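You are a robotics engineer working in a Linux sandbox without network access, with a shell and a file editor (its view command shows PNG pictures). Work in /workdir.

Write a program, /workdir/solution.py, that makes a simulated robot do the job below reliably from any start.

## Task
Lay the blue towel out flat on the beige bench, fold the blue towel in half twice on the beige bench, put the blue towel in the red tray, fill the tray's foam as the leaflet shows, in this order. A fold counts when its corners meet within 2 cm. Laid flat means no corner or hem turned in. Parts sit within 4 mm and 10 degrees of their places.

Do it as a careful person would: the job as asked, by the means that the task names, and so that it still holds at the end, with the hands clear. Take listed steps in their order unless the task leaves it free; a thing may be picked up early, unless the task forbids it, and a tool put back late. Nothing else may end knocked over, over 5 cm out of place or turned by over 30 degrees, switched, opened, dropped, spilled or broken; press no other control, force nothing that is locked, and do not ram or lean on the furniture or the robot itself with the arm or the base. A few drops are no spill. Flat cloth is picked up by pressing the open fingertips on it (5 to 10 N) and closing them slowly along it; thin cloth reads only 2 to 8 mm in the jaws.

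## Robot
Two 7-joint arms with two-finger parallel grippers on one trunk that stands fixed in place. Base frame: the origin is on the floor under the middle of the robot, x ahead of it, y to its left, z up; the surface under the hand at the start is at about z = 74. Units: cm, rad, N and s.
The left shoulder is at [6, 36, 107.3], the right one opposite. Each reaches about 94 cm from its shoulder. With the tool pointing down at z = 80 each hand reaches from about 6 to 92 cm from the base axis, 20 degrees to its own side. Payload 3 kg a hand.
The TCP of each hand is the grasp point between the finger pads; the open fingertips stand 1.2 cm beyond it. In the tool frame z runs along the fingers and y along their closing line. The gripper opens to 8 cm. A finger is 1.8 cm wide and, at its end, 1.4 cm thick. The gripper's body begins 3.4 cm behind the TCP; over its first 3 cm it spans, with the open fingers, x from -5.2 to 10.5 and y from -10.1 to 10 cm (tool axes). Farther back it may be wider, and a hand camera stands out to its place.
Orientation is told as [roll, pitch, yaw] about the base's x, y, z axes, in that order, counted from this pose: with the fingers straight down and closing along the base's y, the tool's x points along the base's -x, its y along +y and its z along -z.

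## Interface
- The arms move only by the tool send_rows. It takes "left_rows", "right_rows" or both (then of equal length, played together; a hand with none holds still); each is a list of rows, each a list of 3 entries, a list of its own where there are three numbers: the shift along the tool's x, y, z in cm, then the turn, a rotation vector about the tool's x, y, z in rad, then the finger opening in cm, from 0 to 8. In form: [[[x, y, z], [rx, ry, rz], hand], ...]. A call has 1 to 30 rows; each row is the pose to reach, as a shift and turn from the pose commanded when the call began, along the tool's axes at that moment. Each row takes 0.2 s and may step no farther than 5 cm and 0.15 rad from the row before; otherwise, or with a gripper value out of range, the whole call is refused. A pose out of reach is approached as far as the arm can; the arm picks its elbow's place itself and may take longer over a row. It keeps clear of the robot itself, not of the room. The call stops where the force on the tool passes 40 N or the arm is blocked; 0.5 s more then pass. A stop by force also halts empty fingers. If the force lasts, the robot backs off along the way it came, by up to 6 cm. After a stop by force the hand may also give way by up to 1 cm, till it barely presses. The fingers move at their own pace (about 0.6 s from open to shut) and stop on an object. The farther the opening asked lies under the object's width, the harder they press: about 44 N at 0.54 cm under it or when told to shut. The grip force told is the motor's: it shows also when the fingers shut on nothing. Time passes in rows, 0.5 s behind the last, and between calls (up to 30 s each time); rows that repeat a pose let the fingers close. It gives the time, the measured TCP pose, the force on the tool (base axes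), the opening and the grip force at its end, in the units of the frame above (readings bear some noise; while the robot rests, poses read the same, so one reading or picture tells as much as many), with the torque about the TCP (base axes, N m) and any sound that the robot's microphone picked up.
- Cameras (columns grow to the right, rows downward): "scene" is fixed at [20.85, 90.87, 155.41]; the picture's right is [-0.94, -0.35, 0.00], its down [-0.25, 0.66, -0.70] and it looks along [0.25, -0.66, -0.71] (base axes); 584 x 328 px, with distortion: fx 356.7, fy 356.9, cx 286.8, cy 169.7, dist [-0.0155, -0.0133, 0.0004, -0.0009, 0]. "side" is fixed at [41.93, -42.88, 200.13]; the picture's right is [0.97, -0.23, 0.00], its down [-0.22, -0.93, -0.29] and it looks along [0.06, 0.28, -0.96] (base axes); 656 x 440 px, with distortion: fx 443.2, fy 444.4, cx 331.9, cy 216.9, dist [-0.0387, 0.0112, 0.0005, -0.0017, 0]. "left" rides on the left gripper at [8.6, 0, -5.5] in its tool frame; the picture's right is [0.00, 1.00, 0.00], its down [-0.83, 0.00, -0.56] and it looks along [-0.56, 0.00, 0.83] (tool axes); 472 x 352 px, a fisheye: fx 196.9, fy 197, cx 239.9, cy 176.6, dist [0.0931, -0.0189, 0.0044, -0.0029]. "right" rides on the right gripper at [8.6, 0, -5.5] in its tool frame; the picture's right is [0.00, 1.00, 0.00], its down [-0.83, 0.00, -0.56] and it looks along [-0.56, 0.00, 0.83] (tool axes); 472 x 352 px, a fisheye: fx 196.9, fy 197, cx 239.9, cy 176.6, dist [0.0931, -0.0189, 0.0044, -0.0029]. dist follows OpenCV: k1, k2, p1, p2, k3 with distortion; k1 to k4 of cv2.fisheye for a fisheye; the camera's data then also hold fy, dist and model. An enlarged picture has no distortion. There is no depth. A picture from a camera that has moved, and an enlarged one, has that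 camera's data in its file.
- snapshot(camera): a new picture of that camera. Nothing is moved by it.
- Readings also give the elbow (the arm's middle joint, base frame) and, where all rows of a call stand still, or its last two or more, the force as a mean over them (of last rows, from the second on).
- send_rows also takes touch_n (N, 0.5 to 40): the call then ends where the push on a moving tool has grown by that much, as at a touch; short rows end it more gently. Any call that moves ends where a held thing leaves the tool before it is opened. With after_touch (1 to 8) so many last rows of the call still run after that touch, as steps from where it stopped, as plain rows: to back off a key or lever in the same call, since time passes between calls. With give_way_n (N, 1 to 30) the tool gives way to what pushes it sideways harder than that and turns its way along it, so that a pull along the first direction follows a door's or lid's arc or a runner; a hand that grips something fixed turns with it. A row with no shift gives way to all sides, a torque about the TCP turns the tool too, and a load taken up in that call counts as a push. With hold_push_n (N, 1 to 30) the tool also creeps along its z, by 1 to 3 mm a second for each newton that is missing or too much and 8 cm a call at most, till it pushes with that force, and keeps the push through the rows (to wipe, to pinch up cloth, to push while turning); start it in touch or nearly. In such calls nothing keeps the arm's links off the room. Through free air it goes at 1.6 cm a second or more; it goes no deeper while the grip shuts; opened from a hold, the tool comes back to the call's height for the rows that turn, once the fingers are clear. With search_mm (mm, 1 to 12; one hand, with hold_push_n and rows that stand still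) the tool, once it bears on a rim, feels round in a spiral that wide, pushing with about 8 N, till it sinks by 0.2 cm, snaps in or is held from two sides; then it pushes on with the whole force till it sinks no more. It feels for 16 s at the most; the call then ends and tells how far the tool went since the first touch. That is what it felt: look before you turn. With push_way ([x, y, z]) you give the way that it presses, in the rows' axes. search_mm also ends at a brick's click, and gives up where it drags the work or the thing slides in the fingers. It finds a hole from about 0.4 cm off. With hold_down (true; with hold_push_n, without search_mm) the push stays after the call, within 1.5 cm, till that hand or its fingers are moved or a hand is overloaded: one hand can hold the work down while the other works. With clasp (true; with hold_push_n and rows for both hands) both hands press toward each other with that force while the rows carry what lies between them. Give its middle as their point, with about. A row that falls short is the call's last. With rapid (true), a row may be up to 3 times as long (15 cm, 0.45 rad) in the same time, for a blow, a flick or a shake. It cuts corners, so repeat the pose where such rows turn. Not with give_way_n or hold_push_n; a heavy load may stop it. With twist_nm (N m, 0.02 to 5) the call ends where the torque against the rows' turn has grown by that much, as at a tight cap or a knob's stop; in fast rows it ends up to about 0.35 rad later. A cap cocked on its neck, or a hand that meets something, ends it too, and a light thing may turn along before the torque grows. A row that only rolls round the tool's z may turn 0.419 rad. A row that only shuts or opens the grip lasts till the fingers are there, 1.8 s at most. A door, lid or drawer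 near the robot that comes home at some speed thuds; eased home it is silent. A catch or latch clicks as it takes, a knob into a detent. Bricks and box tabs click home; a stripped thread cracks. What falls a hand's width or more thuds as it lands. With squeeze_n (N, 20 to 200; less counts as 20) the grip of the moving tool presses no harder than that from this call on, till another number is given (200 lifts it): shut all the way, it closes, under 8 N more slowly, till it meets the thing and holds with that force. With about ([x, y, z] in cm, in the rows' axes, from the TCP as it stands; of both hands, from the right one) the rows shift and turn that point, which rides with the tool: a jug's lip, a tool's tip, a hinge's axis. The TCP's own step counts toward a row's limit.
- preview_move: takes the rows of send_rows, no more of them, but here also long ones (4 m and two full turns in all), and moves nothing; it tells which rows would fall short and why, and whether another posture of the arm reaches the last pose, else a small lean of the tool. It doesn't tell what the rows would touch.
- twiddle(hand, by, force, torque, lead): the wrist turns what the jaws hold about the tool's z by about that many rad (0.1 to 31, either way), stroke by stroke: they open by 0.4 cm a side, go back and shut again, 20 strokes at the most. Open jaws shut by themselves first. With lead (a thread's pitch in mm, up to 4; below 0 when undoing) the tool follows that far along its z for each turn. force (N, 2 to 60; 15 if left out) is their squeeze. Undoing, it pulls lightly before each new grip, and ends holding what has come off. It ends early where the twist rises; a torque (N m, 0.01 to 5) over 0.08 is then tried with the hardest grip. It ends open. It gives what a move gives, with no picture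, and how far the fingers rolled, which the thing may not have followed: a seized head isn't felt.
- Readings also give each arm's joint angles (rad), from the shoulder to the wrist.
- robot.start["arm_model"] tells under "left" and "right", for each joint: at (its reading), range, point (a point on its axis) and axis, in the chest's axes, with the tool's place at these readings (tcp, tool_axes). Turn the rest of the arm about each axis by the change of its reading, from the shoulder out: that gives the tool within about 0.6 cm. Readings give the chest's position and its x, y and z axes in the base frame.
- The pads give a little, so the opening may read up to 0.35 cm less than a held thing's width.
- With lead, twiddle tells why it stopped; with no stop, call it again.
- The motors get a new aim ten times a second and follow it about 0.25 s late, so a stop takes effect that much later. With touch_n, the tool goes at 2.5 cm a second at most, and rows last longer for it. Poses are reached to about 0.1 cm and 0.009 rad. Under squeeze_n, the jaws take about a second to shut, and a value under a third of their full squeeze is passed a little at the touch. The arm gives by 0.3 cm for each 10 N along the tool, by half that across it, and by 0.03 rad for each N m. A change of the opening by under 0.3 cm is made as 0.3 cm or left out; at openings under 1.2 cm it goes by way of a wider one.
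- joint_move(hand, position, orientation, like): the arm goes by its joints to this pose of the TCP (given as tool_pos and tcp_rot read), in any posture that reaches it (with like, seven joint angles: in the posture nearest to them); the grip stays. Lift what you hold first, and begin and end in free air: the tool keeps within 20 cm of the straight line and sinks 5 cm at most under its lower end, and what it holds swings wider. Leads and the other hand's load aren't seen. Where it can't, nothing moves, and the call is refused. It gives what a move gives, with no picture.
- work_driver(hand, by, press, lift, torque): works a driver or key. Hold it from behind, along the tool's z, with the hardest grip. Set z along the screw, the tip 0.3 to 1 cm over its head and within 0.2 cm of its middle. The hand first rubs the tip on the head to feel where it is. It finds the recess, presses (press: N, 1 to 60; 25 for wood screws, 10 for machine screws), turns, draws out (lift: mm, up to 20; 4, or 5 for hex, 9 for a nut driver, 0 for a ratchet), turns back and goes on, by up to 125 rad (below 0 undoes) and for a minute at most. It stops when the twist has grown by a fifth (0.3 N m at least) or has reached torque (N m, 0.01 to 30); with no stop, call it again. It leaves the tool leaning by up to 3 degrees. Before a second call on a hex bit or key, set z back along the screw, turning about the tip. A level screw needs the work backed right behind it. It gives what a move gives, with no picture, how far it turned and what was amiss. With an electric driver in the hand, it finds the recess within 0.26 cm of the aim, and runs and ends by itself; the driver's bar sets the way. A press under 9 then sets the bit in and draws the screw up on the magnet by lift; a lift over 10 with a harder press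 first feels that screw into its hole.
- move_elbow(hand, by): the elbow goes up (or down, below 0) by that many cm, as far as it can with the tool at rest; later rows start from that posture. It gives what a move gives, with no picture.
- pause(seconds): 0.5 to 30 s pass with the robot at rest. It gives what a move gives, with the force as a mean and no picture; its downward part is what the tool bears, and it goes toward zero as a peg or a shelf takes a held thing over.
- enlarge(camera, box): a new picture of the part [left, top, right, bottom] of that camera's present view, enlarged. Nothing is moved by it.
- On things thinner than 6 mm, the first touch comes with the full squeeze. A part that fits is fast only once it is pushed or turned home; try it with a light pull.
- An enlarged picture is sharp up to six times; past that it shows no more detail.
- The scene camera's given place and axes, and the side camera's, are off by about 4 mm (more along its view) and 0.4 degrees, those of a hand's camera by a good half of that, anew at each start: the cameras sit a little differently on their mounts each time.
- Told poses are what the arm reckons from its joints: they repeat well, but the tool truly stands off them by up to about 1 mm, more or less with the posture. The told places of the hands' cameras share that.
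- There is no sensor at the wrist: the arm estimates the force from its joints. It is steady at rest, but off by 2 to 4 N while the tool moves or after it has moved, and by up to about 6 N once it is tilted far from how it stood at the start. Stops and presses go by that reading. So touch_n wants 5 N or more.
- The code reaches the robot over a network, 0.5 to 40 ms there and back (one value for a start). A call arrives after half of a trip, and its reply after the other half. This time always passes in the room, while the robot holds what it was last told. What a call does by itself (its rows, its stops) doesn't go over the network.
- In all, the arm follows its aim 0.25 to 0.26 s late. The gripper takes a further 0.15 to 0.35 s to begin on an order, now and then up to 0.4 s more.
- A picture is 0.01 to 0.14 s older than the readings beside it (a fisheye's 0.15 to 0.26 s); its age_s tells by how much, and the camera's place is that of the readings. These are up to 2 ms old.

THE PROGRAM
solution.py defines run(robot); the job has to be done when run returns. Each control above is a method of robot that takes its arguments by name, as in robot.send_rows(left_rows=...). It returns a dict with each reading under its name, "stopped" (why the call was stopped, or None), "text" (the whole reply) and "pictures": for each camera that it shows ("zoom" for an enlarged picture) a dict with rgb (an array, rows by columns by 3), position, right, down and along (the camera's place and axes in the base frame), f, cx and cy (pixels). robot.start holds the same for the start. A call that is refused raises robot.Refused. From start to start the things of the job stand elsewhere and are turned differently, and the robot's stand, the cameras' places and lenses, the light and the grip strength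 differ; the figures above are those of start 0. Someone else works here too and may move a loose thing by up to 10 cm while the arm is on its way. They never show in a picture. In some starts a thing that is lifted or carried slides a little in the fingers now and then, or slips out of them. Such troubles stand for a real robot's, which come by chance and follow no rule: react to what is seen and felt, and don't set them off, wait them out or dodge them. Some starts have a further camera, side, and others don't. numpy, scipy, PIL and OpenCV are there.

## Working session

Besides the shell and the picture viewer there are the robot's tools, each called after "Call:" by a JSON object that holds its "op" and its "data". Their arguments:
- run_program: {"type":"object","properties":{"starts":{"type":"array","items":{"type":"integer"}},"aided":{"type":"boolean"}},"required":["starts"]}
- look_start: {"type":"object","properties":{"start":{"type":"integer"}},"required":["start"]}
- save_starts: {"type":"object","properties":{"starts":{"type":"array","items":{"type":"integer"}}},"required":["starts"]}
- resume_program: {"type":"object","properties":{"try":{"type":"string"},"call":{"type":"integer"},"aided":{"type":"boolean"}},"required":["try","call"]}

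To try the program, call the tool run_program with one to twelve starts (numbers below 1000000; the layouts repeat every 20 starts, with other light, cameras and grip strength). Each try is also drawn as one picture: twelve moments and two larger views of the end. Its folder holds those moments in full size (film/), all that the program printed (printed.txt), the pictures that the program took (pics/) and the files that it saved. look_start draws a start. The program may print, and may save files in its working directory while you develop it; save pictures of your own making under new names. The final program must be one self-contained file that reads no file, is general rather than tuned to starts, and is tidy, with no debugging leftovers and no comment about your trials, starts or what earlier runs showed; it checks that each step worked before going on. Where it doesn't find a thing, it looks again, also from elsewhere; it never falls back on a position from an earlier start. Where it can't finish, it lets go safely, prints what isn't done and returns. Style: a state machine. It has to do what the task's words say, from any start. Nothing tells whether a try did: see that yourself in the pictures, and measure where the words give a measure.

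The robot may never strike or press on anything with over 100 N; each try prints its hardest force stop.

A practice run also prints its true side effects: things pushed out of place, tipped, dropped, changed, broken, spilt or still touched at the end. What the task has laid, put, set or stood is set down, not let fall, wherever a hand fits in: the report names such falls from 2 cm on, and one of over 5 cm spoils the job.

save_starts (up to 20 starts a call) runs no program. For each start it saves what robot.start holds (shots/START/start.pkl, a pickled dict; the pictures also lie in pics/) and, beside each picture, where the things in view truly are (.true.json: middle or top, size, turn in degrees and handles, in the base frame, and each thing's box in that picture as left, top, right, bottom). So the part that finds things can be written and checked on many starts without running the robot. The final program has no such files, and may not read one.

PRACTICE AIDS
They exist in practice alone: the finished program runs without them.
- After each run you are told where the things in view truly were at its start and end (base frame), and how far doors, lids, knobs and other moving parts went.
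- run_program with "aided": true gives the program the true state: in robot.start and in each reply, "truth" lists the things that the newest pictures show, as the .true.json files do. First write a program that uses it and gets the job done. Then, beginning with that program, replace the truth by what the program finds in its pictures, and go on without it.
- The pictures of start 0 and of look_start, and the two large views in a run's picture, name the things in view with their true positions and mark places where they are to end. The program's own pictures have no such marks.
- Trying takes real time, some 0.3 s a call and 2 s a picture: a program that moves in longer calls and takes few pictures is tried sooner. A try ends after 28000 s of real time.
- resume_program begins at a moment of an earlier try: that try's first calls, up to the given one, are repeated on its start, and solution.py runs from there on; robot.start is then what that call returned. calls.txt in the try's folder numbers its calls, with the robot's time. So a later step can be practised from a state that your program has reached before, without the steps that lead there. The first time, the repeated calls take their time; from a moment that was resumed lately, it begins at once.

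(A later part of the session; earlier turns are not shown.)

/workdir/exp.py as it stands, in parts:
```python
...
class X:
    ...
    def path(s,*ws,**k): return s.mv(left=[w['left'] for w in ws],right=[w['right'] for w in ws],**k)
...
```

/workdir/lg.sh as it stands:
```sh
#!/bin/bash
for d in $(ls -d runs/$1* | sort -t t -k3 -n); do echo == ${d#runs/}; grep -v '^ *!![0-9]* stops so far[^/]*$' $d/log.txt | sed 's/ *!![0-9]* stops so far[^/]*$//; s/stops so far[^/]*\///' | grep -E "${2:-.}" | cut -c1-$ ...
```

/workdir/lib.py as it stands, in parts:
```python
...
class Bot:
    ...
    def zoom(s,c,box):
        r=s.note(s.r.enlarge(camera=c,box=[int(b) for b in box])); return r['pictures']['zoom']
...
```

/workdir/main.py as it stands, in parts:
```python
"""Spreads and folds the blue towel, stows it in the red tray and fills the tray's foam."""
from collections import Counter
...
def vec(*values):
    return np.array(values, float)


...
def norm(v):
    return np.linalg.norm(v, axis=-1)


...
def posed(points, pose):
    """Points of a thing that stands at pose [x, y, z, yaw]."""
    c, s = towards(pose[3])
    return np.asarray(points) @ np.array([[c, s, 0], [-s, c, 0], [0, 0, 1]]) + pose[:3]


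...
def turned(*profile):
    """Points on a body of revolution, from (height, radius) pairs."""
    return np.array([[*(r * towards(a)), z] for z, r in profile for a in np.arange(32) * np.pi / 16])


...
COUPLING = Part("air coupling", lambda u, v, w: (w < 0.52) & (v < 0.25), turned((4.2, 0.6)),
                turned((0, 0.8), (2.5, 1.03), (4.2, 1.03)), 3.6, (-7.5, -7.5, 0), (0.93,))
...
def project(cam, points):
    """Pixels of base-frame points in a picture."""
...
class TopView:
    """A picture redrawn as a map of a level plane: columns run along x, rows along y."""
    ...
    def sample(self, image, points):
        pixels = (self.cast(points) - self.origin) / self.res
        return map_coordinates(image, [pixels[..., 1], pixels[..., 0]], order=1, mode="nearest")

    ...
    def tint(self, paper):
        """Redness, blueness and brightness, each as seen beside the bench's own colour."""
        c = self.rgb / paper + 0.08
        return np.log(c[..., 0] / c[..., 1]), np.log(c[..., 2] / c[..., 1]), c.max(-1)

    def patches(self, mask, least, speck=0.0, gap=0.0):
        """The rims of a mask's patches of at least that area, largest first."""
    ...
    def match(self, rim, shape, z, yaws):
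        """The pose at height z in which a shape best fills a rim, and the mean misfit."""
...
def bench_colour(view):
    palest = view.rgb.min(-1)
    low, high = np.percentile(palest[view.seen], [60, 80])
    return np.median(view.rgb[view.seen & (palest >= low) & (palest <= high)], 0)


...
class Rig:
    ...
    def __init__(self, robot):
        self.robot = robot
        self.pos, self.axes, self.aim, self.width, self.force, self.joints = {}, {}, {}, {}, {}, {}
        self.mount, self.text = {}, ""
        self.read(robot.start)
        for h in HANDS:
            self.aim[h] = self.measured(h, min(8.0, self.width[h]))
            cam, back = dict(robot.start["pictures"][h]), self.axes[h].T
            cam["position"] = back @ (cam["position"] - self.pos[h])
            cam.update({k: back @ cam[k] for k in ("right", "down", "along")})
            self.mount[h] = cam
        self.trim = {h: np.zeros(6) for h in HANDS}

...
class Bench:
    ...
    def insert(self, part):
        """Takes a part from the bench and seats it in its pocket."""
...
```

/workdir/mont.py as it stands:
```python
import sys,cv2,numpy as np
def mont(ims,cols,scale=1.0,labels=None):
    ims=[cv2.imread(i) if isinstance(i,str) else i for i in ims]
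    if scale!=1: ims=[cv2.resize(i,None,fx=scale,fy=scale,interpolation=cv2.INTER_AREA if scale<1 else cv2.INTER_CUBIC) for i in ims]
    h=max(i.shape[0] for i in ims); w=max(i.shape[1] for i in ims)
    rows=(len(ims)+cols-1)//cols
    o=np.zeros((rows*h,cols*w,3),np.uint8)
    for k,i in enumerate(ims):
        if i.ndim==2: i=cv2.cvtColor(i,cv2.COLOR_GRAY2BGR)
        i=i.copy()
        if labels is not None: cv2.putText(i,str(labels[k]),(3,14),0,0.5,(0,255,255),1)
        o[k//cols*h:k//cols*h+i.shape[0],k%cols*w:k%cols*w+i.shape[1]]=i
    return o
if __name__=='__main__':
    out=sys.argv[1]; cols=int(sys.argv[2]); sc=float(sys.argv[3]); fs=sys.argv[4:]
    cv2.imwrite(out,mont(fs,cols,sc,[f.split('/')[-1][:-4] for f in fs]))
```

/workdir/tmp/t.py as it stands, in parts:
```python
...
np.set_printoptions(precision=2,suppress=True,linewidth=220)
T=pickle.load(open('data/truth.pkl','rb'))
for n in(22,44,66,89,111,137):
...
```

```bash
cd /workdir; ./lg.sh 038
```

```text
== 038_start121
survey [-0.2   0.02] -0.0033698155433854646 -1.0463704107492333 [32.61 37.71] 7.6
{'oil': 0.4, 'gre': 0.4, 'ear': 0.4, 'bit': 0.4, 'thr': 0.5, 'air': 0.5} 11.5
take left oil bottle 1.49 [41.86 18.33 79.3  -0.49  0.    0.    4.76] [58.   41.52 79.3   0.   -0.    0.    4.06]
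  !!22 stopped in row 5 (left hand): the force on the tool changed by as much as was asked; the commanded pose now lies on the row's line, as far along as th
  set 0.0 [ 0.3  0.1 -0.5] 3.07
take left air coupling 1.47 [65.54 10.99 77.6   0.23 -0.    0.    3.66] [39.   40.52 77.6   0.26 -0.    0.    2.96]
  !!33 stopped in row 5 (left hand): the force on the tool changed by as much as was asked; the commanded pose now lies on the row's line, as far along as th
  set -0.030000000000001137 [-0.4  0.1  0.1] 2.04
take left earplug case 1.4 [40.57 25.3  77.5  -0.28  0.    0.    4.16] [51.   52.52 77.5  -1.57  0.    0.    3.46]
  !!44 stopped in row 5 (left hand): the force on the tool changed by as much as was asked; the commanded pose now lies on the row's line, as far along as th
  set -0.12999999999999545 [-0.1  1.2 -0.3] 2.55
parked 60.0
tray wall 0.3
slid [-0.08 -3.95  0.    0.  ] 78.0
tray wall 0.3
slid [-0.2   0.4   0.    0.02] 91.5
gauge [ 56.5  -28.75   0.01  -0.31  -0.14   0.13  -0.     0.    -0.01] 0.022026884511964773
[-0.    0.15]
take left oil bottle 1.49 [58.05 41.63 79.3   0.03 -0.    0.    4.76] [41.   -8.48 79.3  -0.79  0.    0.    4.06]
  !!82 stopped in row 5 (left hand): the force on the tool changed by as much as was asked; the commanded pose now lies on the row's line, as far along as th
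  set 0.01999999999999602 [ 0.   0.3 -0.5] 3.07
take right oil bottle 1.5 [40.96 -8.76 79.3   0.69 -0.    0.    4.76] [ 43.1  -36.45  79.8    0.01  -0.     0.     4.06]
  aim [-0.03  0.06] 0.008150989931832608
  !!94 stopped in row 12 (right hand): the force on the tool changed by as much as was asked; the commanded pose now lies on the row's line, as far along as 
  in [-0.05 -0.01 -0.03] [-0.1 -0.3 -0.1] 3.07
SEAT oil bottle [ 0.02 -0.12] [74.4, 83.0] 0 45.0 144.9
take left grease tin 1.49 [46.49 33.89 77.5  -0.1   0.    0.    6.4 ] [41.   -8.48 77.5  -0.79  0.    0.    5.7 ]
  !!106 stopped in row 5 (left hand): the force on the tool changed by as much as was asked; the commanded pose now lies on the row's line, as far along as th
  set -0.09000000000000341 [ 1.   0.8 -1.5] 4.77
take right grease tin 1.41 [41.2  -8.69 77.5   0.62 -0.    0.    6.4 ] [ 43.37 -21.88  78.    -0.51   0.     0.     5.7 ]
  aim [0.09 0.01] 0.012387770987819735
  !!118 stopped in row 12 (right hand): the force on the tool changed by as much as was asked; the commanded pose now lies on the row's line, as far along as 
  in [-0.19  0.03  0.03] [-0.6 -0.9 -0.3] 4.74
SEAT grease tin [-0.06 -0.13] [74.4, 78.0] 0 3.0 182.3
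take left bit case 1.43 [41.25 51.32 77.5   1.71 -0.   -0.    3.76] [41.   -8.48 77.5   0.   -0.    0.    3.06]
  !!130 stopped in row 5 (left hand): the force on the tool changed by as much as was asked; the commanded pose now lies on the row's line, as far along as th
  set -0.0799999999999983 [-0.3 -0.2 -1.5] 2.15
take right bit case 0.5 [41.24 -8.38 77.5  -0.02  0.    0.    3.76] [ 49.05 -28.26  78.    -1.56   0.     0.     3.06]
  aim [-0.03 -0.08] 0.010802844708806658
  !!142 stopped in row 12 (right hand): the force on the tool changed by as much as was asked; the commanded pose now lies on the row's line, as far along as 
  in [-0.06  0.09 -0.08] [ 0.   0.3 -1.2] 2.18
SEAT bit case [-0.12 -0.16] [74.4, 78.6] 0 91.0 223.2
take left threadlock bottle 1.49 [57.67 27.74 77.9  -0.03  0.    0.    3.9 ] [41.   -8.48 77.9  -0.79  0.    0.    3.2 ]
  !!154 stopped in row 5 (left hand): the force on the tool changed by as much as was asked; the commanded pose now lies on the row's line, as far along as th
  set 0.0 [ 0.7  0.  -1.2] 2.18
take right threadlock bottle 0.65 [40.97 -8.46 77.9   0.56  0.13 -0.21  3.9 ] [ 42.54 -29.33  78.4   -1.03  -0.21  -0.13   3.2 ]
  aim [-0.08  0.05] 0.012355504571269882
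  !!166 stopped in row 6 (right hand): the force on the tool changed by as much as was asked; the commanded pose now lies on the row's line, as far along as t
  in [0.06 0.09 1.8 ] [-0.4  0.1 -0.6] 2.18
  !!167 the right tool went since the first touch: [0.09, -0.35, -1.78] / stopped in row 10 (right hand): it sank and bears again, or is held from two sides
  search [ 0.18 -0.31  0.01] [-0.95  1.06  4.2 ] 2.18
SEAT threadlock bottle [ 0.04 -0.12] [74.4, 81.5] 0 -1.0 267.6
ABORT the air coupling is not where it was
== 038_start124
survey [-0.01 -0.52] 4.0413075388504407e-08 -0.8624632717530218 [33.5  36.41] 7.5
{'oil': 0.2, 'gre': 0.4, 'thr': 0.1, 'air': 0.1, 'bit': 0.2, 'ear': 0.1} 10.6
take left bit case 0.3 [68.71 24.22 77.95 -0.18  0.    0.    3.76] [73.09 39.98 77.95  0.   -0.    0.    3.06]
  !!22 stopped in row 5 (left hand): the force on the tool changed by as much as was asked; the commanded pose now lies on the row's line, as far along as th
  set -0.01999999999999602 [0.9 0.2 1.2] 2.16
take left grease tin 1.35 [65.   15.59 77.5  -0.4   0.    0.    6.4 ] [67.09 47.98 77.5  -2.88  0.   -0.    5.7 ]
  set -0.04999999999999716 [1.8 0.1 5.4] 4.89
parked 48.0
tray wall 0.31
slid [-0.31 -4.55  0.   -0.  ] 67.0
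tray wall 0.31
slid [-0.17 -0.23  0.   -0.  ] 80.3
gauge [ 66.52 -29.53   0.01   0.11   0.2   -0.43  -0.    -0.    -0.  ] 0.028937893634743528
[-0.08 -0.03]
take left oil bottle 1.11 [50.86 31.71 79.3   0.69 -0.    0.    4.76] [51.09 -9.02 79.3  -0.79  0.    0.    4.06]
  !!71 stopped in row 5 (left hand): the force on the tool changed by as much as was asked; the commanded pose now lies on the row's line, as far along as th
  set -0.09999999999999432 [ 0.1 -0.2  0.3] 3.12
take right oil bottle 1.5 [51.33 -9.11 79.3   0.56 -0.    0.    4.76] [ 53.07 -37.12  79.8    0.01  -0.     0.     4.06]
  aim [ 0.02 -0.16] 0.01111447138878563
  !!83 stopped in row 12 (right hand): the force on the tool changed by as much as was asked; the commanded pose now lies on the row's line, as far along as 
  in [-0.01  0.18  0.02] [-1.1  1.5  1. ] 3.09
SEAT oil bottle [0.11 0.09] [74.4, 83.0] 0 107.0 133.2
take left grease tin 1.27 [67.04 47.53 77.5  -2.81  0.   -0.    6.4 ] [51.09 -9.02 77.5  -0.79  0.    0.    5.7 ]
  !!95 stopped in row 5 (left hand): the force on the tool changed by as much as was asked; the commanded pose now lies on the row's line, as far along as th
  set 0.25 [1.4 0.2 2. ] 4.94
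take right grease tin 1.42 [50.95 -9.05 77.5   0.58 -0.    0.    6.4 ] [ 53.5  -22.78  78.    -0.52   0.     0.     5.7 ]
  aim [-0.01  0.14] 0.012919744909320574
  !!107 stopped in row 12 (right hand): the force on the tool changed by as much as was asked; the commanded pose now lies on the row's line, as far along as 
  in [-0.07  0.04 -0.25] [ 0.1 -0.7  1.1] 4.81
SEAT grease tin [ 0.12 -0.05] [74.4, 78.0] 0 -168.0 180.4
take left bit case 1.46 [72.86 40.01 77.5  -0.03  0.    0.    3.76] [51.09 -9.02 77.5   0.   -0.    0.    3.06]
  !!119 stopped in row 5 (left hand): the force on the tool changed by as much as was asked; the commanded pose now lies on the row's line, as far along as th
  set 0.14000000000000057 [ 1.1 -0.2  1.8] 2.18
take right bit case 0.66 [51.27 -8.95 77.5  -0.01  0.    0.    3.76] [ 59.03 -29.08  78.    -1.56   0.     0.     3.06]
  aim [ 0.12 -0.02] 0.013297458147101482
  !!131 stopped in row 12 (right hand): the force on the tool changed by as much as was asked; the commanded pose now lies on the row's line, as far along as 
  in [-0.03  0.01 -0.17] [-1.3 -0.3  1.4] 2.18
SEAT bit case [0.05 0.  ] [74.4, 78.6] 0 -89.0 220.6
take left threadlock bottle 1.49 [56.97 46.   77.9   0.29 -0.    0.    3.9 ] [51.09 -9.02 77.9  -0.79  0.    0.    3.2 ]
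  !!143 stopped in row 5 (left hand): the force on the tool changed by as much as was asked; the commanded pose now lies on the row's line, as far along as th
  set 0.3299999999999983 [1.2 1.2 1.7] 2.21
take right threadlock bottle 0.65 [49.9  -9.82 77.9   0.45  0.11 -0.23  3.9 ] [ 52.66 -30.05  78.4   -1.04  -0.22  -0.13   3.2 ]
  aim [-0.09  0.05] 0.016231831287174092
  !!155 stopped in row 7 (right hand): the force on the tool changed by as much as was asked; the commanded pose now lies on the row's line, as far along as t
  in [0.17 0.12 1.7 ] [ 0.8 -0.4  0.9] 2.18
  !!156 the right tool went since the first touch: [-0.55, 0.14, -0.1]
  search [-0.37  0.17  1.58] [ 0.41 -0.72  8.45] 2.18
SEAT threadlock bottle [ 0.54 -1.31] [76.2, 83.3] 0 -26.0 279.3
ABORT the air coupling is not where it was
== 038_start125
survey [-0.14 -0.03] 0.0010543147381445086 -0.793032230428036 [31.32 37.36] 9.5
{'oil': 0.4, 'bit': 0.4, 'ear': 0.4, 'thr': 0.4, 'gre': 0.3, 'air': 0.5} 15.5
take left oil bottle 1.5 [50.62 11.45 79.3  -0.43  0.    0.    4.76] [49.16 50.47 79.3   0.26 -0.    0.    4.06]
  !!25 heard: thud / stopped in row 12 (left hand): the held thing left the tool
ABORT a move was cut short
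== 038_start131
survey [-0.1  -0.31] -0.0014319606335978917 -0.9459852789451659 [33.28 37.79] 10.8
{'oil': 0.3, 'thr': 0.4, 'bit': 0.3, 'ear': 0.2, 'air': 18.0, 'gre': 0.2} 14.1
take left threadlock bottle 1.48 [33.38  8.35 77.9  -0.36  0.    0.    3.9 ] [50.   20.19 77.9  -0.26  0.    0.    3.2 ]
  !!22 stopped in row 5 (left hand): the force on the tool changed by as much as was asked; the commanded pose now lies on the row's line, as far along as th
  set -0.0800000000000125 [-1.2 -0.1  1.1] 2.21
parked 30.8
tray wall 0.29
slid [-0.26 -4.39  0.    0.  ] 46.4
tray wall 0.29
slid [0.04 0.1  0.   0.  ] 60.6
gauge [ 51.7  -39.02   0.01  -0.18   0.15  -0.39   0.     0.    -0.01] 0.02143506675655016
[ 0.1  -0.02]
take left oil bottle 1.49 [34.15 21.57 79.3  -0.36  0.    0.    4.76] [ 36.   -18.81  79.3   -1.05   0.     0.     4.06]
  !!60 stopped in row 5 (left hand): the force on the tool changed by as much as was asked; the commanded pose now lies on the row's line, as far along as th
  set 0.04999999999999716 [-2.   1.   1.6] 3.07
take right oil bottle 1.5 [ 36.29 -18.49  79.3    0.43  -0.     0.     4.76] [ 38.28 -46.67  79.8   -0.25   0.     0.     4.06]
  aim [-0.02  0.01] 0.010467856931425823
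  !!72 stopped in row 12 (right hand): the force on the tool changed by as much as was asked; the commanded pose now lies on the row's line, as far along as 
  in [ 0.03  0.04 -0.09] [ 0.6 -0.7  1.4] 3.07
SEAT oil bottle [ 0.04 -0.05] [74.4, 83.0] 0 48.0 114.4
take left grease tin 1.0 [57.88 27.62 77.5  -0.06  0.02  0.25  6.4 ] [ 36.   -18.81  77.5   -1.05   0.22   0.12   5.7 ]
  !!84 stopped in row 5 (left hand): the force on the tool changed by as much as was asked; the commanded pose now lies on the row's line, as far along as th
  set -0.12000000000000455 [-1.1  2.   0. ] 4.73
take right grease tin 1.43 [ 35.9  -18.85  77.5    0.56  -0.     0.     6.4 ] [ 38.6  -32.15  78.    -0.51   0.     0.     5.7 ]
  aim [-0.    0.02] 0.012385604012258078
  !!96 stopped in row 7 (right hand): the force on the tool changed by as much as was asked; the commanded pose now lies on the row's line, as far along as t
  in [ 0.12 -0.01  1.56] [-1.6  0.6 -0.8] 4.73
  !!97 the right tool went since the first touch: [0.05, -0.15, 0.01] / stopped in row 10 (right hand): it sank and bears again, or is held from two sides
  search [ 0.18 -0.13 -0.1 ] [-0.36 -1.68  4.79] 4.73
SEAT grease tin [-0.    0.03] [74.4, 78.0] 0 -155.0 160.3
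take left bit case 1.44 [34.03 37.05 77.5  -1.07  0.    0.    3.76] [ 36.   -18.81  77.5    0.    -0.     0.     3.06]
  !!104 left hand: row 3 (row 3: the arm would meet the robot's body; short by 1.3 cm and 0.0 rad)
ABORT a move was cut short
== 038_start138
survey [0.25 0.11] -1.1102230246251565e-16 -0.7041837212695086 [33.48 33.6 ] 7.1
{'oil': 0.3, 'gre': 0.1, 'thr': 0.3, 'ear': 0.5, 'bit': 0.2, 'air': 0.2} 11.1
take left oil bottle 1.49 [32.21 32.36 79.3  -0.03  0.    0.    4.76] [53.25 40.61 79.3   0.   -0.    0.    4.06]
  !!22 stopped in row 5 (left hand): the force on the tool changed by as much as was asked; the commanded pose now lies on the row's line, as far along as th
  set -0.030000000000001137 [-0.3 -1.3  0.3] 3.07
take left threadlock bottle 1.5 [41.45 29.47 77.9  -0.1   0.    0.    3.9 ] [29.25 40.61 77.9   0.26 -0.    0.    3.2 ]
  !!31 left hand: row 6 (row 6: joint 4 at its end; short by 2.4 cm and 0.052 rad)
ABORT a move was cut short
== 038_start139
survey [-0.11 -0.14] 0.0027176943593749518 -0.6556714737813536 [32.53 33.66] 7.6
{'thr': 0.2, 'oil': 0.2, 'ear': 0.3, 'bit': 0.2, 'gre': 0.3, 'air': 0.2} 13.7
take left threadlock bottle 1.47 [58.61 24.4  77.9   0.43 -0.    0.    3.9 ] [52.39 30.36 77.9   0.   -0.    0.    3.2 ]
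  !!27 stopped in row 5 (left hand): the force on the tool changed by as much as was asked; the commanded pose now lies on the row's line, as far along as th
  set -0.020000000000010232 [ 2.5 -0.4 -0.1] 2.23
take left air coupling 1.43 [56.67 19.46 77.6   1.08 -0.    0.    3.66] [44.39 36.36 77.6   0.   -0.    0.    2.96]
  !!38 stopped in row 5 (left hand): the force on the tool changed by as much as was asked; the commanded pose now lies on the row's line, as far along as th
  set 0.010000000000005116 [ 0.2 -1.   0.3] 2.04
parked 46.4
tray wall 0.29
slid [ 0.04 -4.34  0.   -0.01] 61.5
tray wall 0.29
slid [-0.02  0.03  0.   -0.01] 75.6
gauge [ 61.51 -29.02  -0.    -0.1   -0.01   0.02  -0.    -0.    -0.  ] 0.01675706624759532
[-0.09 -0.02]
take left oil bottle 1.5 [53.85 50.89 79.3   0.23 -0.    0.    4.76] [46.39 -8.64 79.3  -0.79  0.    0.    4.06]
  !!76 stopped in row 5 (left hand): the force on the tool changed by as much as was asked; the commanded pose now lies on the row's line, as far along as th
  set 0.010000000000005116 [1.8 0.8 0.6] 3.08
take right oil bottle 1.5 [46.36 -8.51 79.3   0.62 -0.    0.    4.76] [ 48.01 -36.52  79.8   -0.     0.     0.     4.06]
  aim [0.04 0.03] 0.008426436293291761
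  !!88 stopped in row 12 (right hand): the force on the tool changed by as much as was asked; the commanded pose now lies on the row's line, as far along as 
  in [ 0.11 -0.03 -0.11] [ 0.  -1.   2.6] 3.09
SEAT oil bottle [-0.05 -0.01] [74.4, 83.0] 0 93.0 131.0
take left grease tin 1.49 [66.51 45.06 77.5   0.25 -0.    0.    6.4 ] [46.39 -8.64 77.5  -0.79  0.    0.    5.7 ]
  !!100 stopped in row 5 (left hand): the force on the tool changed by as much as was asked; the commanded pose now lies on the row's line, as far along as th
  set -0.01999999999999602 [ 0.7 -1.4  1.8] 4.82
take right grease tin 1.42 [46.31 -8.25 77.5   0.54 -0.    0.    6.4 ] [ 48.55 -21.99  78.    -0.52   0.     0.     5.7 ]
  aim [-0.04 -0.03] 0.012951570455959072
  !!112 stopped in row 12 (right hand): the force on the tool changed by as much as was asked; the commanded pose now lies on the row's line, as far along as 
  in [-0.03  0.05  0.08] [0.2 0.6 1.8] 4.77
SEAT grease tin [-0.01  0.02] [74.4, 78.0] 0 -171.0 171.3
take left bit case 0.15 [66.76 30.09 77.5  -1.43  0.    0.    3.76] [46.39 -8.64 77.5   0.   -0.    0.    3.06]
  !!120 stopped in row 1 (left hand): the force on the tool changed by as much as was asked; the commanded pose now lies on the row's line, as far along as th
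ABORT a finger met something by the bit case
```

```bash
cd /workdir; tail -4 runs/038_start139/calls.log | cut -c1-330; sed -n '31,36p' runs/038_start121/calls.log | cut -c1-200; tail -3 runs/038_start131/calls.log | cut -c1-300;  tail -3 runs/038_start138/calls.log | cut -c1-300; tail -3 runs/038_start125/calls.log | cut -c1-300; ls runs/038_start121/pics | tr '\n' ' '; python - <<'E'
import glob,cv2
from mont import mont
f=sorted(glob.glob('runs/038_start121/pics/*.png')); f=[x for x in f if '/000_' not in x]
g=sorted(glob.glob('runs/038_start131/pics/*.png')); g=[x for x in g if '/000_' not in x]
h=sorted(glob.glob('runs/038_start124/pics/*.png')); h=[x for x in h if '/000_' not in x]
L=f[7:10]+[x for x in f if 76<int(x.split('/')[-1][:3])<150][::3][:5]+f[-1:]+g[3:7]+h[8:9]+h[-2:]
cv2.imwrite('tmp/a.png',mont(L,8,.5,[x.split('start')[1][:3]+':'+x.split('/')[-1][:3] for x in L]))
E
```

```text
117 send_rows  t177.4 |l13 [66.93,30.0,86.95] [-0.0,-0.0,-1.4] w7.99 F[0.7,-1.0,0.0] q[0.0,0.5,0.1,2.0,-0.0,0.7,-1.3]
118 enlarge camera=left box=[118,12,393,243]
119 send_rows  t179.2 |l3 [66.83,30.09,80.12] [-0.0,-0.01,-1.43] w3.74 F[-0.8,-0.6,0.6] q[0.0,0.6,0.1,2.0,-0.1,0.6,-1.3]
120 send_rows touch_n=8 t180.3 |l2 [66.85,30.06,79.71] [-0.0,-0.01,-1.43] w3.74 F[-0.8,-0.1,-0.4] q[0.0,0.6,0.1,2.0,-0.1,0.6,-1.3] !! stopped in row 1 (left hand): the force on the tool changed by as much as was asked; the commanded pose now lies on the row's line,as far along as the tool got
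31 send_rows  t39.6 |l14 [38.94,40.51,82.35] [0.0,-0.01,0.26] w2.04 F[1.1,0.0,-0.8] q[0.0,0.0,-0.1,2.9,-0.0,0.2,0.1]
32 send_rows  t40.3 |l1 [39.0,40.54,78.74] [0.0,-0.01,0.26] w2.04 F[1.8,0.7,-2.1] q[-0.0,0.2,-0.1,2.9,0.1,0.1,0.0]
33 send_rows touch_n=6 t42.0 |l5 [38.95,40.58,77.57] [0.0,-0.01,0.26] w2.04 F[-0.4,0.1,0.1] q[-0.1,0.2,-0.0,2.9,0.1,0.0,0.0] !! stopped in row 5 (left hand): the force on the tool changed by as much a
34 send_rows  t43.5 |l3 [38.95,40.58,77.57] [0.0,-0.01,0.26] w2.92 F[0.0,-0.1,-0.6] q[-0.1,0.2,-0.0,2.9,0.1,0.0,0.0]
35 send_rows  t44.6 |l3 [38.97,40.56,86.98] [0.0,-0.01,0.26] w2.92 F[0.5,-1.6,-1.4] q[0.0,-0.2,-0.2,2.9,-0.1,0.4,0.2]
36 send_rows  t46.0 |l1 [39.04,40.62,87.04] [0.0,-0.01,0.26] w7.96 F[0.6,0.5,-1.3] q[0.0,-0.2,-0.2,2.9,-0.1,0.4,0.2]
102 send_rows  t165.1 |l10 [34.04,37.13,87.26] [0.0,0.0,-1.08] w8.01 F[-0.8,1.2,-0.6] q[0.7,-0.6,-1.0,3.0,-0.9,0.6,-0.5]
103 enlarge camera=left box=[111,0,395,252]
104 send_rows  t166.9 |l3 [34.12,37.05,81.68] [-0.0,0.0,-1.08] w3.77 F[-2.2,1.8,0.1] q[1.0,-0.1,-1.3,3.0,-0.7,0.2,-0.6] !! left hand out of reach,approached as far as the arm can: row 3 (row 3: the arm would meet the robot's body; short by 1.3 cm and 0.0 rad)
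29 send_rows touch_n=8 t36.4 |l4 [41.43,29.57,77.92] [-0.0,0.0,-0.1] w3.91 F[0.4,-0.4,1.0] q[-1.4,-1.1,1.9,2.7,1.6,1.0,-0.9]
30 send_rows squeeze_n=40 t37.5 |l2 [41.43,29.57,77.92] [-0.0,0.0,-0.1] w2.18 F[-0.1,-0.3,1.1] q[-1.4,-1.1,1.9,2.7,1.6,1.0,-0.9]
31 send_rows  t39.2 |l7 [31.06,39.18,82.67] [0.0,0.0,0.2] w2.18 F[-0.1,-2.2,-1.2] q[-1.2,-1.1,1.6,3.0,1.6,1.1,-0.8] !! left hand out of reach,approached as far as the arm can: row 6 (row 6: joint 4 at its end (1 is at the shoulder); short by 2.4 cm and 0.052 rad)
23 send_rows touch_n=8 t22.8 |l4 [50.68,11.47,79.28] [-0.0,0.0,-0.43] w4.8 F[-0.5,-0.7,1.6] q[0.4,0.4,0.1,2.3,-0.1,0.4,0.2]
24 send_rows squeeze_n=40 t24.6 |l2 [50.68,11.47,79.29] [-0.0,0.0,-0.43] w3.08 F[-0.2,-0.9,1.7] q[0.4,0.4,0.1,2.3,-0.1,0.4,0.2]
25 send_rows  t27.3 |l12 [49.17,50.53,87.61] [-0.0,0.0,0.26] w2.08 F[-1.6,-2.2,0.5] q[-0.1,0.1,-0.2,2.5,0.0,0.5,-0.1] !! heard: thud / stopped in row 12 (left hand): the held thing left the tool; the commanded pose is now the measured one
000_left.json 000_left.png 000_right.json 000_right.png 000_scene.json 000_scene.png 000_side.json 000_side.png 004_right.json 004_right.png 007_zoom.json 007_zoom.png 009_zoom.json 009_zoom.png 013_zoom.json 013_zoom.png 014_zoom.json 014_zoom.png 015_zoom.json 015_zoom.png 016_zoom.json 016_zoom.png 018_zoom.json 018_zoom.png 032_zoom.json 032_zoom.png 045_zoom.json 045_zoom.png 068_zoom.json 068_zoom.png 079_zoom.json 079_zoom.png 082_zoom.json 082_zoom.png 084_zoom.json 084_zoom.png 087_zoom.json 087_zoom.png 089_zoom.json 089_zoom.png 093_zoom.json 093_zoom.png 107_zoom.json 107_zoom.png 113_zoom.json 113_zoom.png 118_zoom.json 118_zoom.png 122_zoom.json 122_zoom.png 135_zoom.json 135_zoom.png 141_zoom.json 141_zoom.png 146_zoom.json 146_zoom.png 150_zoom.json 150_zoom.png 162_zoom.json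 162_zoom.png 168_zoom.json 168_zoom.png 174_zoom.json 174_zoom.png 177_zoom.json 177_zoom.png 190_zoom.json 190_zoom.png 195_zoom.json 195_zoom.png 202_zoom.json 202_zoom.png 205_zoom.json 205_zoom.png 
```

View /workdir/tmp/a.png

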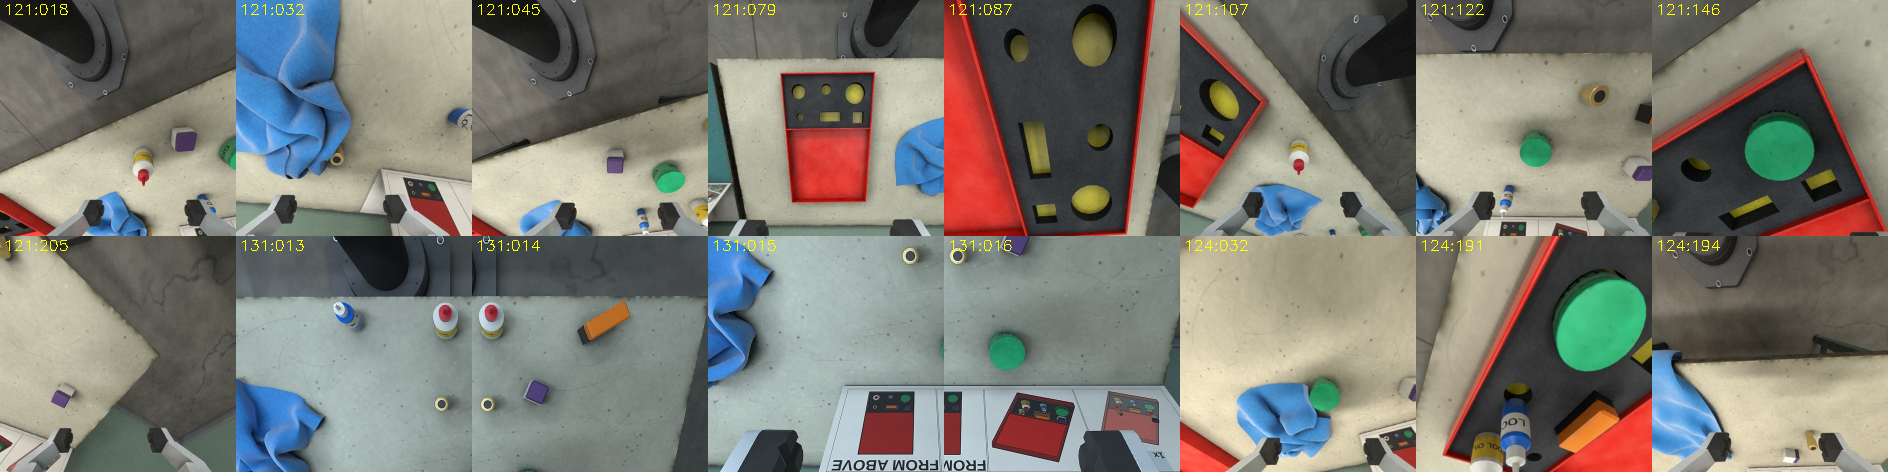

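```bash
cd /workdir; cat > tmp/v.py <<'E'
import pickle,sys,json,glob; sys.path.insert(0,'.')
from main import *
import core
from mont import mont
np.set_printoptions(precision=2,suppress=True,linewidth=220)
T=pickle.load(open('data/truth.pkl','rb')); ims=[]
for n in (0,19):
    cam=pickle.load(open('shots/%d/start.pkl'%n,'rb'))['pictures']['scene']; L=T[n]['leaflet']; a=np.radians(L['yaw']+90); im=cv2.resize(cam['rgb'][...,::-1].copy(),None,fx=1.7,fy=1.7)
    for y in(-21,21):
        for x,z in((-7.25,0),(7.25,0),(0,28.7),(3,28.7),(7.25,28.7)):
            u,v=core.project(cam,posed([x,y,z],vec(*L['centre'][:2],74,a)))*1.7; cv2.circle(im,(int(u),int(v)),3,(255,0,255),-1)
    ims.append(im[:,:700])
cv2.imwrite('tmp/a.png',mont(ims,2))
def load(f):
    c=json.load(open(f[:-3]+'json')); c={k:(np.array(v) if isinstance(v,list) else v) for k,v in c.items()}; c['rgb']=cv2.imread(f)[...,::-1].copy(); return c
for d in sorted(glob.glob('runs/038*')):
    n=int(d.split('start')[1])%20; fs=sorted(glob.glob(d+'/pics/*zoom.png')); t=T[n]; tray=vec(*t['red tray']['centre'][:2])
    paper=bench_colour(TopView(load(fs[1]),tray+[0,65],(29,36))); c=t['air coupling']['centre']; print(n,end=' ')
    for f in fs[2:6]:
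        v=TopView(load(f),c,6,77,.07); ti=v.tint(paper)
        for rim in v.patches(COUPLING.colour(*ti),.6,.25):
            p,m=v.match(rim,COUPLING.marker,74,[0])
            if m<.28:
                print('| m%.2f d%.1f'%(m,norm(p[:2]-c[:2])),np.array([np.median(v.sample(x,posed(turned((4.2,.85)),p))) for x in ti]),'%.2f'%v.sample(ti[2],posed([[0,0,4.2]],p))[0],end='')
    print()
E
python tmp/v.py
```

```text
1 | m0.11 d0.5 [ 0.09 -0.27  1.2 ] 0.50
4 | m0.06 d0.1 [ 0.11 -0.33  0.89] 0.44| m0.05 d0.1 [ 0.11 -0.33  0.9 ] 0.45
5 
11 
18 | m0.04 d0.2 [ 0.13 -0.31  0.98] 0.35
19 
```

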